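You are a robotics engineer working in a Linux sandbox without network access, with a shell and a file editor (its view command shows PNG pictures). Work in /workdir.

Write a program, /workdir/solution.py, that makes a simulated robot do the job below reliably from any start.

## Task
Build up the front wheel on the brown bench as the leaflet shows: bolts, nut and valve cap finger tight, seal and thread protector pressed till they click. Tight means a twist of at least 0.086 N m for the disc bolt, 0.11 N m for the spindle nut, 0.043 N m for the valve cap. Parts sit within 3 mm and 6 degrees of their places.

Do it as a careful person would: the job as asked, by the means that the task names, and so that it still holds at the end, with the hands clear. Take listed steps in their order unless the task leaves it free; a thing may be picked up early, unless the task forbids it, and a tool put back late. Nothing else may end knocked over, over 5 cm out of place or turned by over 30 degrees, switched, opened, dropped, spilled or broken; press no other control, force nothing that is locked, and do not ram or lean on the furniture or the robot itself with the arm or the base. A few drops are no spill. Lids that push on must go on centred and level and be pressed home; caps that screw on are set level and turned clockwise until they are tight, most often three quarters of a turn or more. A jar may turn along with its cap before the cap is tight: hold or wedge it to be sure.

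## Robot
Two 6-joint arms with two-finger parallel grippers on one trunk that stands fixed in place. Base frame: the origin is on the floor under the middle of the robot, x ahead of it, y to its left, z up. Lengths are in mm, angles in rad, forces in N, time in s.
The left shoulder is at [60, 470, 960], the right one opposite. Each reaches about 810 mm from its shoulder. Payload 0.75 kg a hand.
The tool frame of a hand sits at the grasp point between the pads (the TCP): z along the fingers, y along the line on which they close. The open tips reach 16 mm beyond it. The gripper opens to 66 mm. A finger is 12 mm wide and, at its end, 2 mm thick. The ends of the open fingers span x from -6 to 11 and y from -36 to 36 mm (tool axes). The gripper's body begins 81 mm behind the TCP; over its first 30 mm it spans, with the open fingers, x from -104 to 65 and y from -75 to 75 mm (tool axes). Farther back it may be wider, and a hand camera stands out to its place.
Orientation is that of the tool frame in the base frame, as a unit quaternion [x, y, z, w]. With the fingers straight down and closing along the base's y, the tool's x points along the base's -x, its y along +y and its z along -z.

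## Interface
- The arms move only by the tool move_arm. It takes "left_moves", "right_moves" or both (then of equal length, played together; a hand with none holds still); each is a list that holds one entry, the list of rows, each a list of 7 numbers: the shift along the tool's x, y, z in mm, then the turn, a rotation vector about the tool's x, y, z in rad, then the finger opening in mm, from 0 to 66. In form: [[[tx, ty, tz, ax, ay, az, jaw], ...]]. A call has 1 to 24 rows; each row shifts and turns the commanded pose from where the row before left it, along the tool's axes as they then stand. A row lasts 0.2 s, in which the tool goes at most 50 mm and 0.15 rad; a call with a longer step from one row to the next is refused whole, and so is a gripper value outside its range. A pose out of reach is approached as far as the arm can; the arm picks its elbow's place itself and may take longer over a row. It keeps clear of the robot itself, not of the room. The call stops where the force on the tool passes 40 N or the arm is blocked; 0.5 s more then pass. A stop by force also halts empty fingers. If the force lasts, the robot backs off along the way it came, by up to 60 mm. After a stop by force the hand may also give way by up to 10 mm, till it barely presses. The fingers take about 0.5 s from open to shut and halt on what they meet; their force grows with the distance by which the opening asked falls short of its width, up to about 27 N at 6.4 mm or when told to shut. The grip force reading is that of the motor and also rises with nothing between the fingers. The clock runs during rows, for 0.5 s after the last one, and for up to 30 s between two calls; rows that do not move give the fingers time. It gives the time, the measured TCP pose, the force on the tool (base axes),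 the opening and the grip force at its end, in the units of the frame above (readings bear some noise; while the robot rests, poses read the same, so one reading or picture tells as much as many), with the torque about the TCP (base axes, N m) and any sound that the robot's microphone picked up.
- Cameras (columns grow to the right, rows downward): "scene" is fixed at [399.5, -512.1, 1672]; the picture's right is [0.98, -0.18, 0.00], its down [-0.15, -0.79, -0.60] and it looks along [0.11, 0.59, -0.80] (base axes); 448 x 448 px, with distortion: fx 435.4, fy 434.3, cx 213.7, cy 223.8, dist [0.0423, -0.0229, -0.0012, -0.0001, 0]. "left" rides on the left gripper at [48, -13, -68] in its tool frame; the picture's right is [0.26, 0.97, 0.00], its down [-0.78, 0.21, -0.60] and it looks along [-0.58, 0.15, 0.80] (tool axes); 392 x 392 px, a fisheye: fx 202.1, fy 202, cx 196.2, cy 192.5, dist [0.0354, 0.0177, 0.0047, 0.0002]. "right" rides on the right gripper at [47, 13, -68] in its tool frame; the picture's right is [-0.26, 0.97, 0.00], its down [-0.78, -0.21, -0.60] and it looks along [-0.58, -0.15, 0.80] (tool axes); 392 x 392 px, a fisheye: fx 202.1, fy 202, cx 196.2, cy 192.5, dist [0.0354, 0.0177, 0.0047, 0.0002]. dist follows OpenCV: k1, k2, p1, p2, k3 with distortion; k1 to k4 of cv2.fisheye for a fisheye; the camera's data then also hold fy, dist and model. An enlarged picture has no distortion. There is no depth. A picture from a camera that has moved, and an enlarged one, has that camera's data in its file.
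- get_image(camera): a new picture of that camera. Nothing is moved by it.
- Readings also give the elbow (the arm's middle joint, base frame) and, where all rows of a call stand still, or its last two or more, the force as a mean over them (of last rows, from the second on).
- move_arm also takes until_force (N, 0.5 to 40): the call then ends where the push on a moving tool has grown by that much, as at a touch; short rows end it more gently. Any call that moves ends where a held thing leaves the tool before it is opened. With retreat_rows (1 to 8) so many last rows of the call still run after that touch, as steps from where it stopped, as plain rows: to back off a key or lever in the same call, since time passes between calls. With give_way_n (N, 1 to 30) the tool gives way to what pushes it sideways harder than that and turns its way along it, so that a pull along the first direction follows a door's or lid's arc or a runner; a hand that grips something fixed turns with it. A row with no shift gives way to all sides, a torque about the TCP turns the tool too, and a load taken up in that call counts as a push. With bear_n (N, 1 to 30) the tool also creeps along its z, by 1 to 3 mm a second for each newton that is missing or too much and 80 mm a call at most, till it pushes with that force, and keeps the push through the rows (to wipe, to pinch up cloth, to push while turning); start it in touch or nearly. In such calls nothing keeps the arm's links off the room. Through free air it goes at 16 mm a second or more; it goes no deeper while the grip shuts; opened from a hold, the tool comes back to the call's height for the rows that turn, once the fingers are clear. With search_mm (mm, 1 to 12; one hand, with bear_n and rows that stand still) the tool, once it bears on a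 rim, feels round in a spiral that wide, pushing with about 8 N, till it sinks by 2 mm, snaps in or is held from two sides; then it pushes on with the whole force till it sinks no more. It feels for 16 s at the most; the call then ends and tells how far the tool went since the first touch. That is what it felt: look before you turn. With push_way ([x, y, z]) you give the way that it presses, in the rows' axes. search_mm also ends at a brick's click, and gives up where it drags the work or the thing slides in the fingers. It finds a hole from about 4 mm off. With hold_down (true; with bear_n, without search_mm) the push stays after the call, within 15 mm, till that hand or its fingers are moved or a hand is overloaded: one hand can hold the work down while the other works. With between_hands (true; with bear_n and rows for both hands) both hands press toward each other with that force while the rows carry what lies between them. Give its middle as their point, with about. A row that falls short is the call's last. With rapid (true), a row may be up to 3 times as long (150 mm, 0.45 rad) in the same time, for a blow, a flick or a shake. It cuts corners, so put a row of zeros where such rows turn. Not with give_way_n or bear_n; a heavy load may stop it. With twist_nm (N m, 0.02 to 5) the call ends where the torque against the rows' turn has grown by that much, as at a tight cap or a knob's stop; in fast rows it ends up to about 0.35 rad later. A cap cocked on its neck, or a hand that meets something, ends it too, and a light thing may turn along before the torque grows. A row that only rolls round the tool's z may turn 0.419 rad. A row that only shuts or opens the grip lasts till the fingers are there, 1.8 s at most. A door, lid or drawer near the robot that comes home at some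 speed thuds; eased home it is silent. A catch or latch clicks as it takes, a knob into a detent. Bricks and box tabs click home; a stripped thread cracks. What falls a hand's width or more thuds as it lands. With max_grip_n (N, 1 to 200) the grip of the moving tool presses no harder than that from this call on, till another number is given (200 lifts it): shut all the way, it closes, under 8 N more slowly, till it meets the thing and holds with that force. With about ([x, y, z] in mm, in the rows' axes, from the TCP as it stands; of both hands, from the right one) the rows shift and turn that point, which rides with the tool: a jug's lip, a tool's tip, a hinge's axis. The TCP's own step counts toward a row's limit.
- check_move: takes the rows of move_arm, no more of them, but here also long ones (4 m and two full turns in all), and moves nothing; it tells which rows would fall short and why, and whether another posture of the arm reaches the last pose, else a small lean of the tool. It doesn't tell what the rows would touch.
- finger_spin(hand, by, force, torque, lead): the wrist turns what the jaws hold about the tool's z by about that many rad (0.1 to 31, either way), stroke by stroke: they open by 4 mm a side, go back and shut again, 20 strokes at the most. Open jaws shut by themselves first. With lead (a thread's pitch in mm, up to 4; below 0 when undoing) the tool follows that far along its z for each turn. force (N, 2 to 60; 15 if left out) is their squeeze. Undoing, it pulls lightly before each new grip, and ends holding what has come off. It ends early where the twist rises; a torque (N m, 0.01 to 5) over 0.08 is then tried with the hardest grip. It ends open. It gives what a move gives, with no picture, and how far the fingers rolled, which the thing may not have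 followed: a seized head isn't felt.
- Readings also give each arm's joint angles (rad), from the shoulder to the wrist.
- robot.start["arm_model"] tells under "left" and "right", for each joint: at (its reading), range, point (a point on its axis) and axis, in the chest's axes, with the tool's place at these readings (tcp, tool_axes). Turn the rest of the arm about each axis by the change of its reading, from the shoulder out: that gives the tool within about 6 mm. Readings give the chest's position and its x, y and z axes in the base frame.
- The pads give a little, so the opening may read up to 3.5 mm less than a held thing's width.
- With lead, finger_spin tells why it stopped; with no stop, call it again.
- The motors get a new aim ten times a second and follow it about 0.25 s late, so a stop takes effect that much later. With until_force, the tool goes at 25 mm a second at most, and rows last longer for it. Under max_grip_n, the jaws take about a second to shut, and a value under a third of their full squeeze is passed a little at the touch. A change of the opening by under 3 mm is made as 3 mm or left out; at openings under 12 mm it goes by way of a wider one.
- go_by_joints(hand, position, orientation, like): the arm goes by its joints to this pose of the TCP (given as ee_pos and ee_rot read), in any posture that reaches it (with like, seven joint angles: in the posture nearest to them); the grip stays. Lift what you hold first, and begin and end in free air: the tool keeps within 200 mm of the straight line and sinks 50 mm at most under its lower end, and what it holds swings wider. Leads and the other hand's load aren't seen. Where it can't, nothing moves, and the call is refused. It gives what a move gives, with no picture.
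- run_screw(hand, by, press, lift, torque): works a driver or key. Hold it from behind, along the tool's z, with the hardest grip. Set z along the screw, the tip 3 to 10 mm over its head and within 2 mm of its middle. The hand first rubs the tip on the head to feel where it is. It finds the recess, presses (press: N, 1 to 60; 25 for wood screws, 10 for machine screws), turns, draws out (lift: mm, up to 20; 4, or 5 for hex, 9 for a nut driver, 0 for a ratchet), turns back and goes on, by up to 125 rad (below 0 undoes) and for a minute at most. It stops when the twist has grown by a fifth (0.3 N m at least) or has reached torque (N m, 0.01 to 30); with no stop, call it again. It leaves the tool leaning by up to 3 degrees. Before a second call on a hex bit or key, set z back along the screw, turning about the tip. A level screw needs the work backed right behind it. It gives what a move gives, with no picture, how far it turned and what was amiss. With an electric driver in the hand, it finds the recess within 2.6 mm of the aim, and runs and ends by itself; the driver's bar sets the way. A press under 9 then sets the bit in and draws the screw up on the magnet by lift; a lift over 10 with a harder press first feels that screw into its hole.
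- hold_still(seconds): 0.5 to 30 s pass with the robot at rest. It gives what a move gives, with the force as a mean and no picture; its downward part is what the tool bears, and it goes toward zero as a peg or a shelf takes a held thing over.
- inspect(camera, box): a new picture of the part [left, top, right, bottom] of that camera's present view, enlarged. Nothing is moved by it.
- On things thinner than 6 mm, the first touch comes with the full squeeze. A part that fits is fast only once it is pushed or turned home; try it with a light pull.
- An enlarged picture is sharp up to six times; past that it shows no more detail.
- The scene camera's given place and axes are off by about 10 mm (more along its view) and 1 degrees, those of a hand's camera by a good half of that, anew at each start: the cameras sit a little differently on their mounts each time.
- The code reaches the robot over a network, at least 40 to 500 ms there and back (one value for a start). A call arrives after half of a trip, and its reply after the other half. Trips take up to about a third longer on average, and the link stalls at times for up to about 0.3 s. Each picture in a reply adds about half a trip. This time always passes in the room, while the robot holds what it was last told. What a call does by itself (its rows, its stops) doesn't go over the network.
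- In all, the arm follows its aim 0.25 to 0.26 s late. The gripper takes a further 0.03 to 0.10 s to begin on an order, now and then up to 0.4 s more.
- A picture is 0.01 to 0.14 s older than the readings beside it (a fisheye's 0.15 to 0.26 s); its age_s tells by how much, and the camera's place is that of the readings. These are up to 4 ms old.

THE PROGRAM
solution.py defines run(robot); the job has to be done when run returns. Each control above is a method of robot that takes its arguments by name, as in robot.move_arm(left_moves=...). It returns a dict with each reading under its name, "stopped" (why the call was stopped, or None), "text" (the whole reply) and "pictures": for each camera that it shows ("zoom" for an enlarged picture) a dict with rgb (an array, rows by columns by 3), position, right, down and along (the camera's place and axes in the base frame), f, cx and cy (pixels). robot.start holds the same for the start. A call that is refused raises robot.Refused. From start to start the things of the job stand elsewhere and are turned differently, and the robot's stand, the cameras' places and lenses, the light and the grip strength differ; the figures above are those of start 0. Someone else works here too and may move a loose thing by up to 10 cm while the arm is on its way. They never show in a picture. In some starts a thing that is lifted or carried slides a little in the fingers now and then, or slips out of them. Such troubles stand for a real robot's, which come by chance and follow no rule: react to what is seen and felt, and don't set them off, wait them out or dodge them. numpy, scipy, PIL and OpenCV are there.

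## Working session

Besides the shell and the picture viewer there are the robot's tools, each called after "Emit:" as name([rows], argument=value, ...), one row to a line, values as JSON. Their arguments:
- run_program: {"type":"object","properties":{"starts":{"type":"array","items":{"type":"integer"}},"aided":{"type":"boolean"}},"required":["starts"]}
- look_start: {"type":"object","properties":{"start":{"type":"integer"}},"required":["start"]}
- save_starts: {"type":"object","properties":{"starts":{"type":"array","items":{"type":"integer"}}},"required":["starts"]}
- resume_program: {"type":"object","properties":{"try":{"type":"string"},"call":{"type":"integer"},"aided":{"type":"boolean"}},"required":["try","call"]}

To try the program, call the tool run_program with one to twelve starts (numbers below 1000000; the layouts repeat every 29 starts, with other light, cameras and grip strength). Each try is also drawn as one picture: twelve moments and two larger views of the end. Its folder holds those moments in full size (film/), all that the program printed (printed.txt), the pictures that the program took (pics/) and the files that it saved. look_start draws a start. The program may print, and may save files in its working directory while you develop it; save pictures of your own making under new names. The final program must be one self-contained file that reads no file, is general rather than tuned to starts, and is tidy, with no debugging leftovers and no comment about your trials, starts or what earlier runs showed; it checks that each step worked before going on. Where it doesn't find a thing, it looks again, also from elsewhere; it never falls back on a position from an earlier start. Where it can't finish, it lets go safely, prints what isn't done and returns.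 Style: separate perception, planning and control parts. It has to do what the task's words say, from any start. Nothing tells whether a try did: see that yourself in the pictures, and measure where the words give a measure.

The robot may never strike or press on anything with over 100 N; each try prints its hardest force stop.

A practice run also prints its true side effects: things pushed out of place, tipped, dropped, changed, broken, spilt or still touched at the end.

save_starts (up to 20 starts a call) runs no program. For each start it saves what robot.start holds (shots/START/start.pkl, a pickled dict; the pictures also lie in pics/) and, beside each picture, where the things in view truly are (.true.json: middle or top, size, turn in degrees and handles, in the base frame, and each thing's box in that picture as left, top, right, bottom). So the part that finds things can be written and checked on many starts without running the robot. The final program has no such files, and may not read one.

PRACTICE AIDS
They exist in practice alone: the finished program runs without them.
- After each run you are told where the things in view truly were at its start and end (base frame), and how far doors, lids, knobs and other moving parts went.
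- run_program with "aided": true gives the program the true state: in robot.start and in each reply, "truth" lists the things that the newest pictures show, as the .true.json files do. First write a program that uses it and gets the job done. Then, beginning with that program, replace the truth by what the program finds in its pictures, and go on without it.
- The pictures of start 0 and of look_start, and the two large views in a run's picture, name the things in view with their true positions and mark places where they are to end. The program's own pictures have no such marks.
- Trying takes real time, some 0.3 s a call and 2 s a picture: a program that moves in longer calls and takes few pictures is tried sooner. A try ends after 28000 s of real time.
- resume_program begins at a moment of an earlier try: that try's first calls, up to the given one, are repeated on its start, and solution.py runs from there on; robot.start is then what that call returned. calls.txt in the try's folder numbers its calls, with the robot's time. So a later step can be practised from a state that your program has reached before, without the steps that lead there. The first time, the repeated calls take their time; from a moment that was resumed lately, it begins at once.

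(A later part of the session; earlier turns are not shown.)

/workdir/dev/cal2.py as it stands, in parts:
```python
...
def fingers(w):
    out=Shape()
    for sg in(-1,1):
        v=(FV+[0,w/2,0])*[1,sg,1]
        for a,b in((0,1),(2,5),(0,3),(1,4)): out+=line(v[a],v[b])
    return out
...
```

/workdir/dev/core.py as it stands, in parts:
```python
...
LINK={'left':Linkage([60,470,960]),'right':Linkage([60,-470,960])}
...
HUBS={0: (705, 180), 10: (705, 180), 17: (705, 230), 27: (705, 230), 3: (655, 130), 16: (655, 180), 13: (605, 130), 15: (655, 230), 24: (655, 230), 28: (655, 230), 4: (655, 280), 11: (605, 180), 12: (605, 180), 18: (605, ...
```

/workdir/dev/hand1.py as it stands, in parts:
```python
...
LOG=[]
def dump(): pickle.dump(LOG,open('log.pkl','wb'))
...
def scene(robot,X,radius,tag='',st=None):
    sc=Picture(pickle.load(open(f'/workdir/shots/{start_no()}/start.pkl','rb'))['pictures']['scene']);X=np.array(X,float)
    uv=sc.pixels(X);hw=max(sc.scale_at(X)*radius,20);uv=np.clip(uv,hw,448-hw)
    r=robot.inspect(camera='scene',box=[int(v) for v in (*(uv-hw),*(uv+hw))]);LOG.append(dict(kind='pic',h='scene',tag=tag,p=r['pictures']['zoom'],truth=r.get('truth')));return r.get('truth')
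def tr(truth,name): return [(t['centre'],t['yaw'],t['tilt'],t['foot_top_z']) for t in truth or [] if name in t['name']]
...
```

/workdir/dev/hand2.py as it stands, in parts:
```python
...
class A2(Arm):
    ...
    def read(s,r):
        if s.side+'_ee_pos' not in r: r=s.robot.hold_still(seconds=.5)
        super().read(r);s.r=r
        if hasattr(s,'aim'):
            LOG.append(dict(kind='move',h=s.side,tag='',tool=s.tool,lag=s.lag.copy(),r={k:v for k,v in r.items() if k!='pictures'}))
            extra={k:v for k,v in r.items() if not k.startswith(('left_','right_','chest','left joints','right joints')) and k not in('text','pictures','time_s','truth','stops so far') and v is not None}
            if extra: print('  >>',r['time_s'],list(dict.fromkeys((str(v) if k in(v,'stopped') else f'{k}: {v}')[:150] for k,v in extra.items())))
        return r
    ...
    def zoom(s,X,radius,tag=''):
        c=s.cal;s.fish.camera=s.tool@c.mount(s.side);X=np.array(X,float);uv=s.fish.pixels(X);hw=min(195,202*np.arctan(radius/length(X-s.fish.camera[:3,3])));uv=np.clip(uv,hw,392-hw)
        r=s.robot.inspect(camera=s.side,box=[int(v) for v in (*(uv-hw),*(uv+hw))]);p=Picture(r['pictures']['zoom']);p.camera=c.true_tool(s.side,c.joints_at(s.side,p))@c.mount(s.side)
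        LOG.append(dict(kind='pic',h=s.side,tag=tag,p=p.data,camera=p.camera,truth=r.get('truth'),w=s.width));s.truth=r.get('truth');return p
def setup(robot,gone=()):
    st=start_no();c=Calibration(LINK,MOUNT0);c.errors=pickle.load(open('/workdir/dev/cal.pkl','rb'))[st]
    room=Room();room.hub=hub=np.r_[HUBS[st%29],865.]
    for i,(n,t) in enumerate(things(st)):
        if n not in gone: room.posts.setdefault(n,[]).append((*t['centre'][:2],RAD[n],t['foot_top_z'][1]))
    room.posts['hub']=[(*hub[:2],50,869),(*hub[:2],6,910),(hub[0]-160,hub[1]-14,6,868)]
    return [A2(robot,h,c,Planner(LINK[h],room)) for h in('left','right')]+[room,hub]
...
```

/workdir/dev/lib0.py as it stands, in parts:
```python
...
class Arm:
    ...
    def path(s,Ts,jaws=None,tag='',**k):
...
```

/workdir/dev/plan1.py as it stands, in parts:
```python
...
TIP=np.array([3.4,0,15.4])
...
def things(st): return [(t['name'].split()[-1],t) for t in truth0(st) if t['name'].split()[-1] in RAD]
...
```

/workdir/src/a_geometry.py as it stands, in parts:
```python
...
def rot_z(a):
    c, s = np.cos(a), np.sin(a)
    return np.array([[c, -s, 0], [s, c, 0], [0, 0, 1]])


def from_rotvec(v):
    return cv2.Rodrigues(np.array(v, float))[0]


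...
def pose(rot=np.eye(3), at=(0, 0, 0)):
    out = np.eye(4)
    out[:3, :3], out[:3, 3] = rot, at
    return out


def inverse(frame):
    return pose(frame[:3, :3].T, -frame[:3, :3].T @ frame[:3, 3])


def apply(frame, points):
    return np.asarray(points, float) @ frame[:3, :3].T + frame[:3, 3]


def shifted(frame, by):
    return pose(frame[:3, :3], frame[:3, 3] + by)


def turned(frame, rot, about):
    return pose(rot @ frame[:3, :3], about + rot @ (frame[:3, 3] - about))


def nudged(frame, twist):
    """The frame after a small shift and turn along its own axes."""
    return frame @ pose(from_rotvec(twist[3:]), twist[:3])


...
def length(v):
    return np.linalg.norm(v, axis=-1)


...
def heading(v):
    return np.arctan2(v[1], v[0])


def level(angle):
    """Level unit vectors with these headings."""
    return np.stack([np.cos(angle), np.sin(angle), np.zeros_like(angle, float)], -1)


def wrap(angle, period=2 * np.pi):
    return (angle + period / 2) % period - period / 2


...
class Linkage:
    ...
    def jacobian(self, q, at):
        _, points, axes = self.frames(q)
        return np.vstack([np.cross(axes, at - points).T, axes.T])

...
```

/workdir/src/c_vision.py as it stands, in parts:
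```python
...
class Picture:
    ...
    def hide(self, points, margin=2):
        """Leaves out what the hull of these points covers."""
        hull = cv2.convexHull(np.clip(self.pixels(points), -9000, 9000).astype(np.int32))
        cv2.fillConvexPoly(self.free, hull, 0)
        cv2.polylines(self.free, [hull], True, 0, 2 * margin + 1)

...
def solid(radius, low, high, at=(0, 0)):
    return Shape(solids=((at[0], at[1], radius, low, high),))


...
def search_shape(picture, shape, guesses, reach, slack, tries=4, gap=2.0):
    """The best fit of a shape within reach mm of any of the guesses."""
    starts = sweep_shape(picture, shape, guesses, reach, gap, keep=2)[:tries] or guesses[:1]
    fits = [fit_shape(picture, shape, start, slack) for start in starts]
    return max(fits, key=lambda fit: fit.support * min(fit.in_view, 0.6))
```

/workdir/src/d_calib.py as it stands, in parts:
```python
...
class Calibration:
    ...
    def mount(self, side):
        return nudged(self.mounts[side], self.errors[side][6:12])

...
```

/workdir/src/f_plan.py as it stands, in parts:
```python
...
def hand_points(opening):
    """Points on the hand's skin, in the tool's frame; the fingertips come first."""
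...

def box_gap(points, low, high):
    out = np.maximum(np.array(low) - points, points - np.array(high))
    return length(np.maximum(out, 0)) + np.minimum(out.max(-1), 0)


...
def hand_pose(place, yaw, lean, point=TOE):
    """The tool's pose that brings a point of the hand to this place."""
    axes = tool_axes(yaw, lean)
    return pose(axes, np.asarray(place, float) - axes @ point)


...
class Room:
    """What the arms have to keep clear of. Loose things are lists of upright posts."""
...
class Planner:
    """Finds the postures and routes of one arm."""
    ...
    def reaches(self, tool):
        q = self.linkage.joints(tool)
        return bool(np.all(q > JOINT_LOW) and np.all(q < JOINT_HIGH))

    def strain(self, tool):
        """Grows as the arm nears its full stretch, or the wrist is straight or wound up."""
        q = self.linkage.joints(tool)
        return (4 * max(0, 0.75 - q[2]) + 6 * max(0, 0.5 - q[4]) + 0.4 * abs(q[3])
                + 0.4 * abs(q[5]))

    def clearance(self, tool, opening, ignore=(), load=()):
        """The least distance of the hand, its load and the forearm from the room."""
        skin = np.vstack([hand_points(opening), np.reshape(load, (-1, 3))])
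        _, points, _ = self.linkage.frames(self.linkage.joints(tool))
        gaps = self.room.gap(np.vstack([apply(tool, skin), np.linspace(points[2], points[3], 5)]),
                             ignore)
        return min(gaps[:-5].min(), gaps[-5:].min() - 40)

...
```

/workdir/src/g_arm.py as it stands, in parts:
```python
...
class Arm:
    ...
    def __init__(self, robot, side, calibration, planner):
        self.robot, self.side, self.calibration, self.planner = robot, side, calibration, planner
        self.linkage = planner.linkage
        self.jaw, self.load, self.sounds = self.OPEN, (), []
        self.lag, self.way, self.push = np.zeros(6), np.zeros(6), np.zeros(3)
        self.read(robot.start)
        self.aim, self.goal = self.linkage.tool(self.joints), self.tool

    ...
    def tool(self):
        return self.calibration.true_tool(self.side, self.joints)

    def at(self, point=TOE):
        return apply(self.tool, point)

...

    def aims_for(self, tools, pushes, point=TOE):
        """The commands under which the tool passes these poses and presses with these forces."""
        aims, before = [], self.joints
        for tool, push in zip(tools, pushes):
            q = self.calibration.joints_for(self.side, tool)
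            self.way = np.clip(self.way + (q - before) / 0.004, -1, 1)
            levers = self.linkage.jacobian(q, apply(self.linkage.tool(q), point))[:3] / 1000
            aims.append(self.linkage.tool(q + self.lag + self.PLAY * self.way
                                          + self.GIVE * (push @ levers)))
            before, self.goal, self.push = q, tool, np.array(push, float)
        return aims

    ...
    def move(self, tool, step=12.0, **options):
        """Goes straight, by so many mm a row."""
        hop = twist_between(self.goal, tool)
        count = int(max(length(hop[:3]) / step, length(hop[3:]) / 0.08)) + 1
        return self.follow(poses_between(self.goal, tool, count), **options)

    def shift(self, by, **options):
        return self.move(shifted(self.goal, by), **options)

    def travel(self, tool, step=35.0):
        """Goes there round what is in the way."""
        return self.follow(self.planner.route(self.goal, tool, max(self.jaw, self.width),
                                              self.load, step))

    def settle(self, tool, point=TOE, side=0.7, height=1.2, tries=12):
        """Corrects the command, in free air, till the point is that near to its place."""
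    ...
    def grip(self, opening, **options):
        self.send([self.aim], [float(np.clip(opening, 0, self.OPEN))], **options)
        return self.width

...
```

```bash
cd /workdir/dev && for f in core.py hand2.py hand1.py plan1.py cal1.py cal2.py show.py; do echo "#### $f"; cat $f; done
```

```text
#### core.py
import os
os.environ.setdefault('OMP_NUM_THREADS','1');os.environ.setdefault('OPENBLAS_NUM_THREADS','1')
import glob, pickle, time, sys, json
for _f in sorted(glob.glob('/workdir/src/*.py')): exec(compile(open(_f).read(),_f,'exec'))
from PIL import Image
np.set_printoptions(precision=2,suppress=True,linewidth=200)
def sheet(ims,cols,out='/tmp/m.png',size=None):
    if size: ims=[cv2.resize(i,(size,size),interpolation=cv2.INTER_AREA if i.shape[0]>size else cv2.INTER_CUBIC) for i in ims]
    ims=list(ims)+[ims[0]*0]*(-len(ims)%cols)
    Image.fromarray(np.vstack([np.hstack(ims[i:i+cols]) for i in range(0,len(ims),cols)])).save(out)
def draw(pic,items=(),s=2,text=''):
    im=cv2.resize(pic.rgb,None,fx=s,fy=s,interpolation=cv2.INTER_CUBIC)
    for k,(shape,P) in enumerate(items):
        _,uv,_=outline(pic,shape,inverse(pic.camera)@P)
        if not len(uv): continue
        fr=pic.sample(pic.free,uv)
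        for p,f in zip(np.clip((uv+.5)*s-.5,-99,5000),fr): cv2.circle(im,(int(p[0]*16),int(p[1]*16)),12,[(0,255,0),(0,200,255),(255,0,255)][k%3] if f>.5 else (255,0,0),-1,cv2.LINE_AA,4)
    cv2.putText(im,text,(4,13*s),0,.45*s,(255,255,0),s)
    return im
def load(run): return pickle.load(open(glob.glob(f'/workdir/runs/{run}')[-1]+'/log.pkl','rb'))
LINK={'left':Linkage([60,470,960]),'right':Linkage([60,-470,960])}
MOUNT0={'left':pose(from_rotvec([-0.5434,-0.4183,1.2642]),[48.3,-12.4,-70.2]),'right':pose(from_rotvec([-0.4478,-0.5824,1.7592]),[48,12.6,-67.5])}
def show_err(c,side):
    e=c.errors[side];return f"dq {e[:6]/DEG} mount {e[6:9]} {e[9:12]/DEG} sag {e[12:]/DEG}"
def truth0(st):
    d={}
    for c in ['scene','left','right']:
        for t in json.load(open(f'/workdir/shots/{st%29}/pics/000_{c}.true.json'))['things']: d[(t['name'],tuple(t['centre']))]=t
    return list(d.values())

HUBS={0: (705, 180), 10: (705, 180), 17: (705, 230), 27: (705, 230), 3: (655, 130), 16: (655, 180), 13: (605, 130), 15: (655, 230), 24: (655, 230), 28: (655, 230), 4: (655, 280), 11: (605, 180), 12: (605, 180), 18: (605, 180), 2: (605, 230), 14: (605, 230), 20: (605, 230), 5: (605, 280), 19: (605, 280), 9: (605, 330), 1: (555, 180), 21: (555, 280), 6: (555, 230), 7: (555, 230), 8: (555, 230), 22: (555, 230), 23: (555, 230), 25: (555, 230), 26: (555, 230)}
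#### hand2.py
from core import *
from hand1 import LOG,dump,start_no,FISH,scene,tr
from plan1 import things,RAD,WID,GH,HT,PP,ortho,pics,view_pose
class A2(Arm):
    fish=Picture(FISH)
    def read(s,r):
        if s.side+'_ee_pos' not in r: r=s.robot.hold_still(seconds=.5)
        super().read(r);s.r=r
        if hasattr(s,'aim'):
            LOG.append(dict(kind='move',h=s.side,tag='',tool=s.tool,lag=s.lag.copy(),r={k:v for k,v in r.items() if k!='pictures'}))
            extra={k:v for k,v in r.items() if not k.startswith(('left_','right_','chest','left joints','right joints')) and k not in('text','pictures','time_s','truth','stops so far') and v is not None}
            if extra: print('  >>',r['time_s'],list(dict.fromkeys((str(v) if k in(v,'stopped') else f'{k}: {v}')[:150] for k,v in extra.items())))
        return r
    @property
    def cal(s): return s.calibration
    def zoom(s,X,radius,tag=''):
        c=s.cal;s.fish.camera=s.tool@c.mount(s.side);X=np.array(X,float);uv=s.fish.pixels(X);hw=min(195,202*np.arctan(radius/length(X-s.fish.camera[:3,3])));uv=np.clip(uv,hw,392-hw)
        r=s.robot.inspect(camera=s.side,box=[int(v) for v in (*(uv-hw),*(uv+hw))]);p=Picture(r['pictures']['zoom']);p.camera=c.true_tool(s.side,c.joints_at(s.side,p))@c.mount(s.side)
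        LOG.append(dict(kind='pic',h=s.side,tag=tag,p=p.data,camera=p.camera,truth=r.get('truth'),w=s.width));s.truth=r.get('truth');return p
def setup(robot,gone=()):
    st=start_no();c=Calibration(LINK,MOUNT0);c.errors=pickle.load(open('/workdir/dev/cal.pkl','rb'))[st]
    room=Room();room.hub=hub=np.r_[HUBS[st%29],865.]
    for i,(n,t) in enumerate(things(st)):
        if n not in gone: room.posts.setdefault(n,[]).append((*t['centre'][:2],RAD[n],t['foot_top_z'][1]))
    room.posts['hub']=[(*hub[:2],50,869),(*hub[:2],6,910),(hub[0]-160,hub[1]-14,6,868)]
    return [A2(robot,h,c,Planner(LINK[h],room)) for h in('left','right')]+[room,hub]
def lastrun(): return os.path.basename(sorted(glob.glob('/workdir/runs/*'))[-1])
#### hand1.py
from core import *
LOG=[]
def dump(): pickle.dump(LOG,open('log.pkl','wb'))
def start_no(): return int(''.join(ch for ch in os.getcwd().split('start')[-1].split('_')[0] if ch.isdigit()))
FISH=dict(f=202.1,fy=202.,cx=196.2,cy=192.5,dist=np.array([0.0354,0.0177,0.0047,0.0002]),model='fisheye',rgb=np.zeros((392,392,3),np.uint8),right=[1,0,0],down=[0,1,0],along=[0,0,1],position=[0,0,0])
class H1:
    PLAY=np.array([2.5,11,6,3,4,5])*1e-3
    def __init__(s,robot,side,cal):
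        s.robot,s.side,s.cal,s.link=robot,side,cal,LINK[side];s.jaw=66.;s.lag=np.zeros(6)
        s.note(robot.start if side+'_ee_pos' in robot.start else robot.hold_still(seconds=.5),aim=False);s.aim=s.link.tool(s.q);s.goal=s.tool;s.fish=Picture(FISH);s.sgn=np.zeros(6)
    def note(s,r,tag='',aim=True):
        s.r=r;h=s.side;s.q=s.link.joints(pose(Rotation.from_quat(r[h+'_ee_rot']).as_matrix(),r[h+'_ee_pos']));s.F=np.array(r.get(h+'_mean force',r[h+'_wrist_force']));s.M=np.array(r[h+'_wrist_torque']);s.w=r[h+'_gripper_width']
        if aim: LOG.append(dict(kind='move',h=h,tag=tag,cmd=s.aim.copy(),tool=s.tool,r={k:v for k,v in r.items() if k!='pictures'}))
        extra={k:v for k,v in r.items() if not k.startswith(('left_','right_','chest','left joints','right joints')) and k not in('text','pictures','time_s','truth','stops so far') and v is not None}
        if extra and aim: print('  >>',tag,r['time_s'],list(dict.fromkeys(str(v)[:110] if k in(v,'stopped') else f'{k}: {v}' for k,v in extra.items())))
        return r
    @property
    def tool(s): return s.cal.true_tool(s.side,s.q)
    def send(s,aims,jaws=None,tag='',**k):
        for i in range(0,len(aims),24):
            rows=[]
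            for j,a in enumerate(aims[i:i+24]):
                if jaws is not None: s.jaw=jaws[i+j]
                rows.append([float(v) for v in (*twist_between(s.aim,a),s.jaw)]);s.aim=a
            r=s.note(s.robot.move_arm(**{s.side+'_moves':[rows]},**k),tag)
            if r['stopped']: s.resync();break
        return r
    def resync(s): s.aim=s.link.tool(s.q+s.lag);s.goal=s.tool
    def between(s,A,B,step,ang):
        v=to_rotvec(A[:3,:3].T@B[:3,:3]);d=B[:3,3]-A[:3,3];n=max(1,int(np.ceil(max(length(d)/step,length(v)/ang))))
        return [pose(A[:3,:3]@from_rotvec(v*t),A[:3,3]+d*t) for t in np.arange(1,n+1)/n]
    def go(s,T,jaw=None,step=35,ang=.11,rest=1,**k):
        if jaw is not None: s.jaw=jaw
        q=s.cal.joints_for(s.side,T);s.sgn=np.clip((q-s.q)/.004,-1,1);s.goal=T
        A=s.link.tool(q+s.lag+s.PLAY*s.sgn)
        return s.send(s.between(s.aim,A,step,ang)+[A]*rest,**k)
    def learn(s,g=.6): s.lag+=g*(s.cal.joints_for(s.side,s.goal)-s.q)
    def err(s,pt=(3,0,15)): return apply(s.tool,pt)-apply(s.goal,pt)
    def settle(s,T,tol=.7,ztol=1.5,n=10,pt=(3,0,15),**k):
        for i in range(n):
            s.go(T,rest=1 if i==0 else 0,tag='settle',**k);e=s.err(pt);a=length(twist_between(s.tool,T)[3:])
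            if length(e[:2])<tol and abs(e[2])<ztol and a<.015: break
            s.learn(.8 if i==0 else .4)
        return i+1,e
    def shift(s,d,**k): return s.go(shifted(s.goal,d),**k)
    def grip(s,w,n=1,**k): s.jaw=w;return s.send([s.aim]*n,**k)
    def down(s): return [float(v) for v in s.tool[:3,:3].T@-UP]
    def cam(s): return s.tool@s.cal.mount(s.side)
    def zoom(s,X,radius,tag=''):
        s.fish.camera=s.cam();X=np.array(X,float);uv=s.fish.pixels(X);hw=min(195,202*np.arctan(radius/length(X-s.fish.camera[:3,3])));uv=np.clip(uv,hw,392-hw)
        r=s.robot.inspect(camera=s.side,box=[int(v) for v in (*(uv-hw),*(uv+hw))]);p=Picture(r['pictures']['zoom']);p.camera=s.cal.true_tool(s.side,s.cal.joints_at(s.side,p))@s.cal.mount(s.side)
        LOG.append(dict(kind='pic',h=s.side,tag=tag,p=p.data,camera=p.camera,truth=r.get('truth'),w=s.w));s.truth=r.get('truth');return p
    def say(s,tag): print(tag,'tip',apply(s.tool,[3.4,0,15.4]),'err',s.err(),twist_between(s.goal,s.tool)[3:]/DEG,'F',s.F,'w',s.w,'dq',((s.link.joints(s.aim)-s.q-s.lag)*1e3).round())
def scene(robot,X,radius,tag='',st=None):
    sc=Picture(pickle.load(open(f'/workdir/shots/{start_no()}/start.pkl','rb'))['pictures']['scene']);X=np.array(X,float)
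    uv=sc.pixels(X);hw=max(sc.scale_at(X)*radius,20);uv=np.clip(uv,hw,448-hw)
    r=robot.inspect(camera='scene',box=[int(v) for v in (*(uv-hw),*(uv+hw))]);LOG.append(dict(kind='pic',h='scene',tag=tag,p=r['pictures']['zoom'],truth=r.get('truth')));return r.get('truth')
def tr(truth,name): return [(t['centre'],t['yaw'],t['tilt'],t['foot_top_z']) for t in truth or [] if name in t['name']]
def setup(robot):
    c=Calibration(LINK,MOUNT0);c.errors=pickle.load(open('/workdir/dev/cal.pkl','rb'))[start_no()]
    return H1(robot,'left',c),H1(robot,'right',c)
def tip_pose(at,yaw,lean,pt=(3.4,0,15.4)):
    R=tool_axes(yaw,lean);return pose(R,np.array(at,float)-R@pt)

GIVE=np.array([14.5,4.1,3.2,19,11,90])*1e-3
PUSH=np.array([8.2,0,16.3])
def press(s,T,force,pt=PUSH,torque=(0,0,0),play=True):
    q=s.cal.joints_for(s.side,T);J=s.link.jacobian(q,apply(s.link.tool(q),pt));J[:3]/=1000;d=GIVE*(J.T@np.r_[force,torque])
    return s.link.tool(q+s.lag+d+play*s.PLAY*np.clip(d/.01,-1,1))
H1.press=press
def lean_on(s,T,force,pt=PUSH,step=5,rest=1,**k):
    A=s.press(T,force,pt);s.goal=T;return s.send(s.between(s.aim,A,step,.05)+[A]*rest,**k)
H1.lean_on=lean_on
#### plan1.py
from hand1 import *
TIP=np.array([3.4,0,15.4])
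def hand_points(w):
    pts=[]
    for z,x0,x1,y0,y1 in [(16,-2.5,9,0,2),(8,-5,12,0,6),(0,-8,15,0,9),(-15,-13,20,1,16),(-30,-19,26,2,23),(-45,-24,31,3,32),(-60,-28,34,3,42),(-81,-28,34,0,40)]:
        pts+=[(x,s*(w/2+y),z) for x in(x0,(x0+x1)/2,x1) for y in(y0,y1) for s in(-1,1)]
    pts+=list(product((-35,45),(-62,-30,0,30,62),(-81,-111)))+list(product((66,),(-30,0,30),(-80,-105)))+list(product((50,),(-25,0,25),(-62,)))
    pts+=list(product((-104,-70),(-23,23),(-81,-125)))+list(product((-40,40),(-40,40),(-150,-200)))
    return np.array(pts,float)
def box_d(P,lo,hi):
    d=np.maximum(np.array(lo)-P,P-np.array(hi));return length(np.maximum(d,0))+np.minimum(d.max(-1),0)
def clear(P,hub,posts):
    Q=P-[hub[0],hub[1],0]
    d=[np.hypot(length(Q[...,:2])-245,Q[...,2]-810)-42,box_d(Q,(-232,-224,0),(232,224,772)),box_d(Q,(143,-2000,0),(900,2000,902)),box_d(P,(-900,-612,0),(182,612,835))]
    for x,y,r,top in posts:
        a=length(P[...,:2]-[x,y])-r;b=P[...,2]-top;d.append(np.hypot(np.maximum(a,0),np.maximum(b,0))+np.minimum(np.maximum(a,b),0))
    return np.min(d,0)
def options(side,at,lean,w,hub,posts,yaws=None):
    base=heading(at-LINK[side].shoulder);H=hand_points(w);best=(-99,None)
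    for yaw in (base+np.arange(-90,91,10)*DEG if yaws is None else yaws):
        if abs(wrap(yaw-base))>1.7: continue
        T=tip_pose(at,yaw,lean);reach=max(length(LINK[side].wrist(T)),length(LINK[side].wrist(shifted(T,60*UP))))
        if reach>594: continue
        sc=min(clear(apply(T,H),hub,posts).min(),18)-3*abs(wrap(yaw-base))-max(0,reach-570)*.1
        if sc>best[0]: best=(sc,yaw)
    return best
RAD={'tube':9.5,'bearing':18.5,'collar':10.5,'washer':23,'seal':18.5,'bolt':26,'nut':11,'protector':9.5,'cap':6,'disc':110}
HT={'tube':60,'bearing':12,'collar':21.5,'washer':2.5,'seal':7.5,'bolt':24,'nut':10,'protector':16,'cap':15}
WID={'tube':18.6,'bearing':37,'collar':21,'washer':26,'seal':37,'bolt':12,'nut':19,'protector':19,'cap':12}
GH={'tube':48,'bearing':7,'collar':13,'washer':0,'seal':4,'bolt':18.5,'nut':4.5,'protector':7,'cap':7}
def things(st): return [(t['name'].split()[-1],t) for t in truth0(st) if t['name'].split()[-1] in RAD]
def posts_of(st,gone): return [(*t['centre'][:2],RAD[n],t['foot_top_z'][1]) for n,t in things(st) if n not in gone]
def find_spot(hub,posts,lean,w,h):
    best=(-99,)
    for x in np.arange(hub[0]-305,hub[0]-100,15):
        for y in np.arange(hub[1]-400,hub[1]-100,15):
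            at=np.array([x,y,740+h])
            if clear(at,hub,posts)<25: continue
            a=options('left',at,lean,w+14,hub,posts)
            if a[0]<best[0]: continue
            b=options('right',at,10*DEG,w+10,hub,posts)
            if min(a[0],b[0])>best[0]: best=(min(a[0],b[0]),at,a[1],b[1])
    return best
def travel(A,T,z=965,jaw=None):
    def lifted(X):
        X=shifted(X,UP*max(0,z-X[2,3]));w=A.link.wrist(X);ex=length(w[:2])-np.sqrt(590**2-w[2]**2)
        return shifted(X,-max(ex,0)*level(heading(w)))
    A.go(lifted(A.goal),rest=0,step=25);A.go(lifted(T),rest=0,jaw=jaw);A.go(T,step=25)
def pick(A,at,yaw,lean,w,z=965,up=45,shut=0,**k):
    T=tip_pose(at,yaw,lean);travel(A,shifted(T,30*UP),jaw=min(66,w+14),z=z);A.settle(shifted(T,20*UP),tol=1.5,ztol=3);n,e=A.settle(T,tol=.8,ztol=.8,step=10)
    A.zoom(at,35,'pre');A.grip(shut,**k);A.grip(shut,2);G=A.tool;A.say('picked');A.shift(up*UP,step=12);A.zoom(apply(A.tool,TIP),35,'held');return G
def put(A,at,yaw,lean,w,z=965):
    T=tip_pose(at,yaw,lean);travel(A,shifted(T,30*UP),z=z);A.settle(shifted(T,6*UP),tol=1.5,ztol=2,step=10);A.go(shifted(T,-1.5*UP),step=3);A.say('put');A.grip(w+10);A.shift(35*UP,step=10)


from cal1 import P
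PP={n.split()[-1]:s for n,s in P.items()}
PP['bearing']=ring(6.1,12)+ring(9.5,12)+ring(15.5,12)+ring(18,12)
def fetch(L,R,n,hub,gone,lean,shut=0,h=None):
    st=start_no();t=dict(things(st))[n];posts=posts_of(st,gone+[n]);w=WID[n];h=h or GH[n]
    sc,spot,yl,yr=find_spot(hub,posts,lean,w,h);at=np.r_[t['centre'][:2],740+h];o=options('right',at,10*DEG,w+14,hub,posts);print(n,sc,spot,yl,yr,o)
    pick(R,at,o[1],10*DEG,w,z=900,shut=shut);put(R,spot,yr,10*DEG,w,z=900);travel(R,tip_pose([400,-300,930],.4,.2),z=900)
    travel(L,tip_pose(spot+45*UP,yl,lean),jaw=66);pic=L.zoom(spot,40,'look');print(tr(L.truth,n))
    f=search_shape(pic,PP[n],[pose(rot_z(a),[*spot[:2],740]) for a in (np.arange(6)*10*DEG if n=='nut' else [0])],8,[5,5,.5,.002,.002,.1]);print(f.support,f.pose[:3,3])
    G=pick(L,f.pose[:3,3]+h*UP,yl,lean,w,shut=shut);return inverse(G)@pose(rot_z(yl),f.pose[:3,3])
def view_pose(A,X,yaw,lean,dist,off=18*DEG):
    R=tool_axes(yaw,lean);m=A.cal.mount(A.side)[:3,3];d=unit(np.array([-np.sin(off),-m[1]/130,np.cos(off)]))
    return pose(R,np.array(X,float)-R@(m+d*dist))
def ortho(p,X,half,n=400):
    g=np.linspace(-half,half,n);P=np.stack(np.meshgrid(g,-g,[0]),-1)[:,:,0]+X
    return p.sample(p.rgb,p.pixels(P))
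def pics(run,*tags):
    out=[]
    for e in load(run):
        if e['kind']=='pic' and e['tag'] in tags and 'camera' in e: p=Picture(e['p']);p.camera=e['camera'];out.append(p)
    return out
#### cal1.py
from core import *
HOLES=[(28,28),(-28,28),(-28,-28),(28,-28)]
HUB=sum((ring(3.55,0,h,14) for h in HOLES),ring(50,0,count=80)+ring(5,45,count=24)+wall(6,8,44)+solid(6,-20,8)+solid(28.5,0,4))
P={'long distance tube':ring(9.2,60)+ring(6.5,60)+wall(9.25,0,60)+ring(9.25,0),'ball bearing':ring(18.3,12)+ring(6.4,12)+ring(16,12)+ring(9,12),
'short collar':ring(10.3,21.5)+ring(6.5,21.5)+wall(10.5,0,21.5),'spindle washer':ring(12.7,16.5)+ring(6.5,16.5),'dust seal':ring(18.3,7.5)+ring(11,7.5),'spindle nut':hexagon(19,10)+ring(6.3,10),'disc bolt':hexagon(12,30)}
CAL={}
if __name__=='__main__':
 ims=[]
 for st,hub in ((8,[555,230,865]),(0,[705,180,865])):
    L=load(f'006_start{st}');c=Calibration(LINK,MOUNT0);k=c.new_landmark(pose(at=hub),[30,30,.3,.001,.001,.001])
    t0=time.time()
    for e in [e for e in L if e['tag']=='hub']:
        pic=Picture(e['p']);pic.camera=c.true_tool('left',c.joints_at('left',pic))@c.mount('left')
        n=len(c.sightings);G=c.landmarks[k]
        f=search_shape(pic,HUB,[G] if n>2 else [nudged(G,[0,0,z,0,0,a]) for z in(-12,0,12) for a in (-.05,0,.05)],25 if n<3 else 6,[10,10,10,.05,.05,.05])
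        d=twist_between(G,f.pose);print('%.2f'%f.support,d[:3],end=';')
        if f.good():c.add('left',pic,k,f)
    print('\n',time.time()-t0,show_err(c,'left'),c.landmarks[k][:3,3],np.std([c.misfit(s)[0]/[1,1,1,DEG,DEG,DEG] for s in c.sightings],0))
    tr={t['name']:t for t in truth0(st)};ks={}
    for e in [e for e in L if e['tag'] in P]:
        t=tr[e['tag']];pic=Picture(e['p']);pic.camera=c.true_tool('right',c.joints_at('right',pic))@c.mount('right')
        G=pose(rot_z(t['yaw']*DEG+np.pi/2),[*t['centre'][:2],740])
        if e['tag'] not in ks: ks[e['tag']]=c.new_landmark(G,[.4,.4,.4,.001,.001,.02])
        f=search_shape(pic,P[e['tag']],[G],22,[10,10,6,.02,.02,.1]);d=twist_between(G,f.pose);print(e['tag'][-4:],'%.2f'%f.support,d[:3],end=';')
        if f.good(.5):c.add('right',pic,ks[e['tag']],f)
        im=draw(pic,[(P[e['tag']],f.pose)],3);u=(pic.pixels(apply(f.pose,[0,0,t['foot_top_z'][1]-742]))*3).astype(int).clip(220,950)
        ims.append(im[u[1]-220:u[1]+220,u[0]-220:u[0]+220])
    print('\n',show_err(c,'right'));CAL[st]=c.errors
 pickle.dump(CAL,open('/workdir/dev/cal.pkl','wb'))
 sheet(ims[28:35]+ims[5:6],4,size=340)
#### cal2.py
from cal1 import *
FV=np.array([[8.58,-.14,15.27],[-1.77,-.16,15.52],[8.11,1.47,16.36],[19.84,.81,-15],[-12.84,2.91,-15],[13.29,13.29,-10]])
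def fingers(w):
    out=Shape()
    for sg in(-1,1):
        v=(FV+[0,w/2,0])*[1,sg,1]
        for a,b in((0,1),(2,5),(0,3),(1,4)): out+=line(v[a],v[b])
    return out
def fit_fingers(c,side,pic,w):
    keep=pic.camera;pic.camera=c.mount(side)
    f=search_shape(pic,fingers(w),[pose(at=d*unit(np.array([0,0,15])-pic.camera[:3,3])) for d in range(-20,21,2)],16,[8,8,8,.012,.012,.012])
    pic.camera=keep;return f
if __name__=='__main__':
 prof={}
 for st,hub in ((8,[555,230,865]),(0,[705,180,865])):
    L=load(f'006_start{st}');c=Calibration(LINK,MOUNT0);k=c.new_landmark(pose(at=hub),[.3,.3,.3,.001,.001,.001])
    for e in L:
        if e['tag']=='fing' and e['r'][e['h']+'_gripper_width']>60:
            t0=time.time();pic=Picture(e['p']);f=fit_fingers(c,e['h'],pic,66);print(e['h'],f.support,time.time()-t0);c.add(e['h'],pic,None,f);print(show_err(c,e['h']))
    for n,e in enumerate([e for e in L if e['tag']=='hub']):
        pic=Picture(e['p']);pic.camera=c.true_tool('left',c.joints_at('left',pic))@c.mount('left');G=c.landmarks[k]
        f=search_shape(pic,HUB,[G] if n>2 else [nudged(G,[0,0,z,0,0,a]) for z in(-12,0,12) for a in (-.05,0,.05)],25 if n<3 else 6,[10,10,10,.05,.05,.05])
        if f.good():c.add('left',pic,k,f,.001)
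    print(show_err(c,'left'),c.landmarks[k][:3,3],np.std([c.misfit(s)[0]/[1,1,1,DEG,DEG,DEG] for s in c.sightings[2:]],0))
    tr={t['name']:t for t in truth0(st)};ks={};pics=[]
    for e in [e for e in L if e['tag'] in P]:
        t=tr[e['tag']];pic=Picture(e['p']);pic.camera=c.true_tool('right',c.joints_at('right',pic))@c.mount('right')
        G=pose(rot_z(t['yaw']*DEG+np.pi/2),[*t['centre'][:2],740])
        if e['tag'] not in ks: ks[e['tag']]=c.new_landmark(G,[.4,.4,.6,.001,.001,.02])
        f=search_shape(pic,P[e['tag']],[G],22,[10,10,6,.02,.02,.1])
        if f.good(.5):c.add('right',pic,ks[e['tag']],f,.03);pics.append((e['tag'],pic,f))
    print(show_err(c,'right'),{n[-5:]:twist_between(c.priors[k][0],c.landmarks[k])[:3] for n,k in ks.items()});CAL[st]=c.errors
    for n,pic,f in pics:
        pic.camera=c.true_tool('right',c.joints_at('right',pic))@c.mount('right');z=P[n].edges[0,2]
        ctr=pic.at_height(pic.lens(apply(f.from_camera,[0,0,z])),740+z);print((ctr-apply(c.landmarks[ks[n]],[0,0,z]))[:2],end='')
        r=np.arange(3,21,.1);v=pic.sample(pic.tone,pic.pixels(ctr+r[None,:,None]*level(np.arange(60)*6*DEG)[:,None]))
        prof.setdefault(n,[]).append(colour_step(np.gradient(v,axis=1)).mean(0))
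    print()
 for n,p in prof.items():
    p=np.mean(p,0);print(n,[(round(float(r[i]),1),round(float(p[i]),1)) for i in range(1,len(r)-1) if p[i]>p[i-1] and p[i]>=p[i+1] and p[i]>1])
 pickle.dump(CAL,open('/workdir/dev/cal.pkl','wb'))
#### show.py
from core import *
run=sys.argv[1] if sys.argv[1]!='last' else os.path.basename(sorted(glob.glob('/workdir/runs/*'))[-1])
tags=sys.argv[4:]
ims=[]
for e in load(run):
    if e['kind']=='pic' and (not tags or e['tag'] in tags):
        im=cv2.resize(e['p']['rgb'],(int(sys.argv[3]),)*2,interpolation=cv2.INTER_AREA);cv2.putText(im,e['tag'],(2,12),0,.4,(255,255,0));ims.append(im)
sheet(ims,int(sys.argv[2]))
```

View /workdir/start0/pics/000_scene.png

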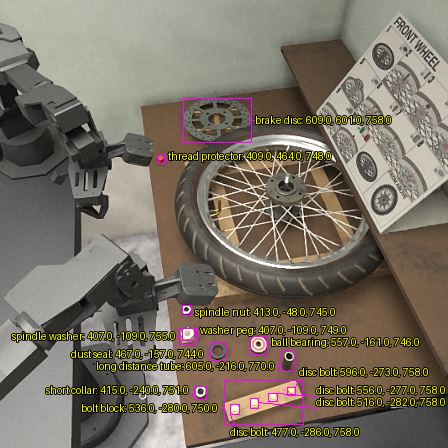

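```bash
cd /workdir && python3 - <<'E'
import re
s=open('src/f_plan.py').read()
s=s.replace('''def box_gap(''','''def finger_gap(tool, opening, points):
    """The least distance of these points from the two wedge-shaped fingers."""
    x, y, z = apply(inverse(tool), points).T
    back, out = 16 - z, np.abs(y) - opening / 2
    return np.max([-back, 0.94 * (-2 - 0.364 * back - x), 0.94 * (x - 8.6 - 0.37 * back),
                   0.03 * back - out, 0.91 * (out - 2 - 0.445 * back)], 0).min()


def post_points(at, radius, low, high):
    """Points on the wall of an upright post."""
    rim = radius * level(np.arange(16) * np.pi / 8) + [at[0], at[1], 0]
    return np.vstack([rim + z * UP for z in np.linspace(low, high, 9)])


def box_gap(''')
open('src/f_plan.py','w').write(s)
s=open('src/g_arm.py').read()
s=s.replace('''        self.jaw, self.load, self.sounds = self.OPEN, (), []
''','''        self.jaw, self.load, self.weight, self.sounds = self.OPEN, (), 0.0, []
''')
s=s.replace('''            levers = self.linkage.jacobian(q, apply(self.linkage.tool(q), point))[:3] / 1000
            aims.append(self.linkage.tool(q + self.lag + self.PLAY * self.way
                                          + self.GIVE * (push @ levers)))
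''','''            give = self.give(q, push, point)
            if self.weight:
                give += self.give(q, self.weight * UP, np.mean(self.load, 0))
            aims.append(self.linkage.tool(q + self.lag + self.PLAY * self.way + give))
''')
s=s.replace('''    def aims_for(''','''    def give(self, q, push, point):
        """How far the joints yield when this point of the hand pushes with that force."""
        levers = self.linkage.jacobian(q, apply(self.linkage.tool(q), point))[:3] / 1000
        return self.GIVE * (push @ levers)

    def aims_for(''')
open('src/g_arm.py','w').write(s)
s=open('dev/hand2.py').read()
s=s.replace("(hub[0]-160,hub[1]-14,6,868)","(hub[0]-171.4,hub[1]-15,4,877.2)")
open('dev/hand2.py','w').write(s)
E
cat > dev/disc1.py <<'E'
from hand2 import *
G=np.array([3.4,0,7.])
def disc_grip(D,a,s,lean,tau=15*DEG):
    C=D[:3,3]+41.2*level(a)-1.75*UP
    return turned(hand_pose(C,a+s*np.pi/2,lean,G),from_rotvec(-tau*level(a+np.pi/2)),C)
def plan_disc(pl,D,hub):
    sp=post_points(hub,6,872,910);out=[]
    for lean,s,w,k in product(np.arange(10,51,5)*DEG,(1,-1),np.array([22.5,-22.5,157.5,-157.5])*DEG,range(4)):
        T=disc_grip(D,heading(D[:3,0])+w,s,lean)
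        if not all(pl.reaches(t) for t in(T,shifted(T,-30*T[:3,2]),shifted(T,120*UP))): continue
        gap=pl.clearance(T,33,('bench','disc'))
        if gap<8: continue
        a=k*np.pi/2+w;P=disc_grip(pose(at=hub+3.5*UP),a,s,lean);h=870.5-apply(P,hand_points(25))[:,2].min();P=shifted(P,h*UP)
        offs=[r*level(b) for r in range(0,19,2) for b in np.arange(16)*np.pi/8]
        off=next((o for o in offs if finger_gap(shifted(P,o),32,sp)>2),None)
        if off is None: continue
        P=shifted(P,off)
        if not all(pl.reaches(t) for t in(P,shifted(P,50*UP))): continue
        out.append((pl.strain(T)+pl.strain(shifted(P,50*UP))+length(off)/10+lean,T,P,k,(round(lean/DEG),s,w/DEG,k,round(length(off)),round(h,1),round(gap))))
    return sorted(out,key=lambda o:o[0])
if __name__=='__main__':
    for st in range(29):
        room=Room();room.hub=hub=np.r_[HUBS[st],865.];t=dict(things(st))['disc'];D=pose(rot_z((t['yaw']+90)*DEG),[*t['centre'][:2],759.5])
        o=plan_disc(Planner(LINK['left'],room),D,hub);print(st,len(o),[(round(float(x[0]),1),*map(float,x[4])) for x in o[:1]])
E
cd dev && python3 disc1.py
```

```text
0 7 [(2.5, 45.0, -1.0, 157.5, 3.0, 4.0, 17.2, 42.0)]
1 100 [(2.6, 15.0, -1.0, 157.5, 3.0, 14.0, 17.2, 38.0)]
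2 54 [(2.3, 10.0, 1.0, -22.5, 3.0, 16.0, 16.9, 21.0)]
3 17 [(2.7, 40.0, -1.0, 157.5, 3.0, 6.0, 17.4, 69.0)]
4 50 [(2.6, 20.0, -1.0, 157.5, 3.0, 14.0, 17.4, 65.0)]
5 109 [(2.4, 10.0, 1.0, -22.5, 3.0, 16.0, 16.9, 45.0)]
6 96 [(2.6, 10.0, -1.0, 157.5, 3.0, 16.0, 16.9, 31.0)]
7 114 [(2.6, 15.0, -1.0, 157.5, 3.0, 14.0, 17.2, 27.0)]
8 96 [(2.6, 10.0, -1.0, 157.5, 3.0, 16.0, 16.9, 22.0)]
9 86 [(2.0, 15.0, 1.0, -22.5, 3.0, 14.0, 17.2, 55.0)]
10 8 [(2.5, 45.0, -1.0, 157.5, 3.0, 4.0, 17.2, 58.0)]
11 51 [(2.7, 35.0, -1.0, 157.5, 3.0, 8.0, 17.5, 56.0)]
12 53 [(2.7, 35.0, -1.0, 157.5, 3.0, 8.0, 17.5, 56.0)]
13 41 [(2.9, 35.0, -1.0, 157.5, 3.0, 8.0, 17.5, 57.0)]
14 70 [(2.2, 15.0, 1.0, -22.5, 3.0, 14.0, 17.2, 44.0)]
15 41 [(2.6, 35.0, -1.0, 157.5, 3.0, 8.0, 17.5, 44.0)]
16 28 [(2.7, 35.0, -1.0, 157.5, 3.0, 8.0, 17.5, 70.0)]
17 14 [(2.6, 35.0, -1.0, 157.5, 3.0, 8.0, 17.5, 70.0)]
18 47 [(2.7, 20.0, -1.0, 157.5, 3.0, 14.0, 17.4, 39.0)]
19 98 [(2.2, 10.0, 1.0, -22.5, 3.0, 16.0, 16.9, 49.0)]
20 75 [(2.4, 15.0, -1.0, 157.5, 3.0, 14.0, 17.2, 52.0)]
21 135 [(2.4, 10.0, 1.0, -22.5, 3.0, 16.0, 16.9, 36.0)]
22 126 [(2.6, 15.0, -1.0, 157.5, 3.0, 14.0, 17.2, 38.0)]
23 99 [(2.5, 10.0, -1.0, 157.5, 3.0, 16.0, 16.9, 33.0)]
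24 44 [(2.6, 35.0, -1.0, 157.5, 3.0, 8.0, 17.5, 68.0)]
25 116 [(2.6, 10.0, -1.0, 157.5, 3.0, 16.0, 16.9, 29.0)]
26 108 [(2.6, 10.0, -1.0, 157.5, 3.0, 16.0, 16.9, 23.0)]
27 14 [(2.5, 35.0, -1.0, 157.5, 3.0, 8.0, 17.5, 61.0)]
28 37 [(2.5, 35.0, -1.0, 157.5, 3.0, 8.0, 17.5, 60.0)]
```

```bash
cd /workdir && python3 - <<'E'
s=open('dev/disc1.py').read()
s=s.replace("a,s,lean);h=870.5","a,s,lean,7*DEG);h=870.5").replace("length(off)/10+lean","length(off)/6+lean")
open('dev/disc1.py','w').write(s)
s=open('dev/hand2.py').read()
s=s.replace("        LOG.append(dict(kind='pic'","""        T=p.camera@inverse(c.mount(s.side))
        for sg in(-1,1): p.hide(apply(T,(np.array([[9,-1,17],[-3,-1,17],[9,3,17],[30,-1,-40],[-35,-1,-70],[30,37,-40],[-35,42,-75],[30,-1,-60],[-20,-1,-85]])+[0,s.width/2,0])*[1,sg,1]))
        LOG.append(dict(kind='pic'""")
s+='''
def drag(s,T,point=TIP,tol=.4,down=0,most=8,tries=12,gain=.25):
    push=-down*UP;log=[]
    for i in range(tries):
        if s.move(T,step=3,push=push,point=point): break
        miss=(apply(T,point)-s.at(point))*[1,1,0];log.append(miss[:2].round(1))
        if length(miss)<tol: break
        q=s.joints;J=s.linkage.jacobian(q,s.at(point))[:2]/1000;K=np.linalg.inv((J*s.GIVE)@J.T*1000)
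        push=push+np.r_[.7*K@miss[:2],0];push[:2]*=min(1,most/length(push[:2]))
    print('drag',*log,push);return i
A2.drag=drag
'''
open('dev/hand2.py','w').write(s)
E
cat > solution.py <<'E'
import sys; sys.path.insert(0,'/workdir/dev')
from disc1 import *
def run(robot):
    L,R,room,hub=setup(robot,['tube','bearing','seal'])
    D=pose(rot_z(6*DEG),[373.8,677.4,759.5])
    _,T,P,k,info=plan_disc(L.planner,D,hub)[0];print(info)
    back=-T[:3,2];L.jaw=33
    L.travel(shifted(T,35*back));L.settle(shifted(T,22*back),G);L.move(T,step=4);L.settle(T,G,1,1,3)
    print(L.grip(0));held=inverse(L.tool)@D;del room.posts['disc']
    L.load=apply(held,110*level(np.arange(24)*15*DEG));L.weight=6
    L.shift(40*UP,step=5);L.travel(shifted(P,55*UP),step=20)
    def see(E,tag,reach=6,tilts=(0,)):
        p=L.zoom(E[:3,3],100,tag);f=search_shape(p,DISC_SHAPE+solid(6,0,41),[nudged(E,[0,0,0,a*DEG,b*DEG,0]) for a in tilts for b in tilts],reach,[5,5,5,.1,.1,.1]);print(tag,round(f.support,2),f.pose[:3,3]-hub,f.pose[:2,2]/DEG,round(wrap(heading(f.pose[:3,0]),np.pi/2)/DEG,2),tr(L.truth,'brake'));return f.pose
    E=see(L.tool@held,'over',6,(-3,0,3));want=P@held;P=want@inverse(inverse(L.tool)@E)
    L.settle(shifted(P,50*UP),G,1.5,3);L.move(shifted(P,8*UP),step=6);print(L.settle(shifted(P,8*UP),G),L.force);see(L.tool@held,'low')
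    L.move(P,step=2);print(L.at(G)-apply(P,G),L.force);E=see(L.tool@held,'down');scene(robot,hub,120,'down')
    L.weight=3;L.move(P);L.weight=0;L.load=();L.grip(31);L.shift(-40*L.goal[:3,2],step=6)
    for it in range(4):
        E=see(pose(at=hub+5*UP),'rest',12,(-3,0,3));yaw=wrap(heading(E[:3,0]),np.pi/2)
        if abs(yaw)<.3*DEG and E[2,3]<869.3 and it: break
        a=135*DEG;A=hand_pose(E[:3,3]+68*level(a+yaw)-6*UP,a+np.pi+yaw,20*DEG);B=hand_pose(hub+68*level(a)-2.5*UP,a+np.pi,20*DEG)
        L.jaw=24;L.travel(shifted(A,25*UP));L.settle(shifted(A,12*UP));L.move(A,step=4);print(L.grip(0),L.at()-apply(A,TOE))
        L.drag(B,TOE,down=2);L.move(L.tool);print(L.at()-apply(B,TOE));L.grip(24);L.shift(30*UP)
    scene(robot,hub,120,'end');dump()
E
cd dev; python3 disc1.py | sed -n '1p;9p'
```

```text
0 6 [(2.2, 50.0, -1.0, 157.5, 3.0, 0.0, 15.2, 31.0)]
8 94 [(2.2, 10.0, -1.0, 157.5, 3.0, 8.0, 15.2, 22.0)]
```

Emit:
resume_program(try="024_start8", call=340, aided=true)

```text
start 8: the program ran to its end; ended at 634 s after 135 calls; force stops 0; side effects: none; picture: runs/027_start8/film.png
truly, at the start (base frame, mm): long distance tube middle [300.0, -269.0, 770.0], turned 74.0 degrees; ball bearing middle [439.0, -153.0, 746.0], turned 160.0 degrees; brake disc middle [373.0, 676.0, 758.0], turned -84.0 degrees; short collar middle [355.0, -80.0, 751.0], turned 10.0 degrees; spindle washer middle [302.0, -63.0, 755.0], turned -100.0 degrees; dust seal middle [308.0, -161.0, 744.0], turned -71.0 degrees; disc bolt middle [287.0, -224.0, 758.0], turned -89.0 degrees; disc bolt middle [327.0, -224.0, 758.0], turned -89.0 degrees; disc bolt middle [367.0, -223.0, 758.0], turned -89.0 degrees; disc bolt middle [407.0, -222.0, 758.0], turned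 -89.0 degrees; spindle nut middle [360.0, -39.0, 745.0], turned -104.0 degrees; thread protector middle [256.0, 509.0, 748.0], turned -107.0 degrees; valve cap middle [245.0, 95.0, 748.0], turned -94.0 degrees; washer peg middle [302.0, -63.0, 749.0], turned -100.0 degrees; bench wheel middle [555.0, 230.0, 826.0], turned -90.0 degrees; bolt block middle [347.0, -223.0, 750.0], turned -89.0 degrees
truly, at the end (base frame, mm): ball bearing middle [555.0, 230.0, 856.0], turned -78.0 degrees; brake disc middle [560.0, 238.0, 871.0], turned 168.0 degrees; short collar middle [355.0, -80.0, 751.0], turned 10.0 degrees; spindle washer middle [302.0, -63.0, 755.0], turned -100.0 degrees; dust seal middle [555.0, 230.0, 866.0], turned -56.0 degrees; disc bolt middle [287.0, -224.0, 758.0], turned -89.0 degrees; disc bolt middle [327.0, -224.0, 758.0], turned -89.0 degrees; disc bolt middle [367.0, -223.0, 758.0], turned -89.0 degrees; disc bolt middle [407.0, -222.0, 758.0], turned -89.0 degrees; spindle nut middle [360.0, -39.0, 745.0], turned -104.0 degrees; thread protector middle [256.0, 509.0, 748.0], turned -107.0 degrees; valve cap middle [245.0, 95.0, 748.0], turned -94.0 degrees; bench wheel middle [555.0, 230.0, 826.0], turned -90.0 degrees; bolt block middle [347.0, -223.0, 750.0], turned -89.0 degrees; red plug middle [426.0, -378.0, 746.0], turned -90.0 degrees; red lead middle [329.0, -400.0, 743.0]
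(10, -1, np.float64(157.5), 3, 8, np.float64(15.2), 21)
25.2
over 0.79 [ 2.94  9.32 76.73] [3.16 6.81] 0.48 [([558.0, 239.0, 940.0], -180.0, 7, [920.0, 961.0])]
False [  2.4  -1.5 -11.8]
low 0.81 [ 3.22  7.53 30.43] [2.81 7.31] 0.34 [([558.0, 237.0, 894.0], 180.0, 8, [873.0, 915.0])]
[ 1.5  -0.32  3.71] [ 1.9 -0.7 -4.2]
down 0.86 [ 5.8   7.54 28.63] [2.08 7.78] 0.75 [([561.0, 237.0, 892.0], -180.0, 8, [871.0, 912.0])]
rest 0.84 [5.35 9.09 7.32] [2.9  4.95] -0.34 [([560.0, 239.0, 871.0], 180.0, 6, [854.0, 887.0])]
11.2 [ 1.16 -0.62  0.99]
drag [-6.5 -8.2] [-5.1 -7.6] [-3.  -7.3] [-2.4 -6.9] [-1.6 -6.2] [-1.6 -6.1] [-1.5 -5.9] [-1.5 -5.9] [-1.5 -5.8] [-1.5 -5.8] [-1.5 -5.8] [-1.5 -5.8] [-0.93 -7.95 -2.  ]
[1.58 5.92 0.31]
rest 0.86 [2.04 9.21 8.04] [1.44 5.45] 2.36 [([557.0, 239.0, 871.0], -178.0, 6, [855.0, 886.0])]
0.0 [-0.12 -3.83  1.32]
drag [-1.6 -2.5] [-2.3 -2.1] [-2.3 -2. ] [-2.3 -2. ] [-2.3 -2. ] [-2.3 -2. ] [-2.1 -2. ] [-2.  -1.9] [-0.6 -1.1] [-0.3 -1. ] [-0.1 -0.9] [ 0.2 -0.5] [-7.54 -1.55 -2.  ]
[-0.47  0.13  1.33]
rest 0.93 [1.66 9.19 7.64] [1.15 5.41] -2.44 [([557.0, 239.0, 871.0], 177.0, 6, [856.0, 885.0])]
0.0 [0.96 0.21 3.52]
drag [-4.2 -7.9] [-4.2 -7.7] [-1.7 -5. ] [ 8.1 15.4] [4.7 8.3] [ 0.8 -0.7] [ 0.4 -0.7] [ 0.9 -0.8] [ 0.8 -0.8] [-2. -0.] [-0.1 -0.7] [-0.8 -0.5] [ 1.24 -0.56 -2.  ]
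[0.14 0.52 1.11]
rest 0.51 [3.67 7.27 7.18] [2.69 4.53] -0.34 [([559.0, 237.0, 871.0], 170.0, 5, [856.0, 886.0])]
0.0 [3.11 3.25 1.81]
drag [ -6.7 -10.6] [ -6.5 -10.4] [6.2 9. ] [6.3 6.6] [3.4 2.5] [1.7 1.6] [-0.2 -0. ] [ 2.47 -1.05 -2.  ]
[ 0.79  0.57 -3.37]
```

```bash
cd /workdir/dev && python3 show.py last 3 400 down rest end; grep -n -i -E "inspect|snap" ../runs/027_start8/calls.txt | tail -12 | cut -c1-100
```

```text
332:332 469.1 s inspect
335:335 474.9 s inspect
338:338 479.2 s inspect
357:357 512.4 s inspect
372:372 527.1 s inspect
374:374 528.9 s inspect
375:375 529.3 s inspect
379:379 534.3 s inspect
402:402 559.6 s inspect
426:426 584.4 s inspect
457:457 615.7 s inspect
475:475 633.9 s inspect
```

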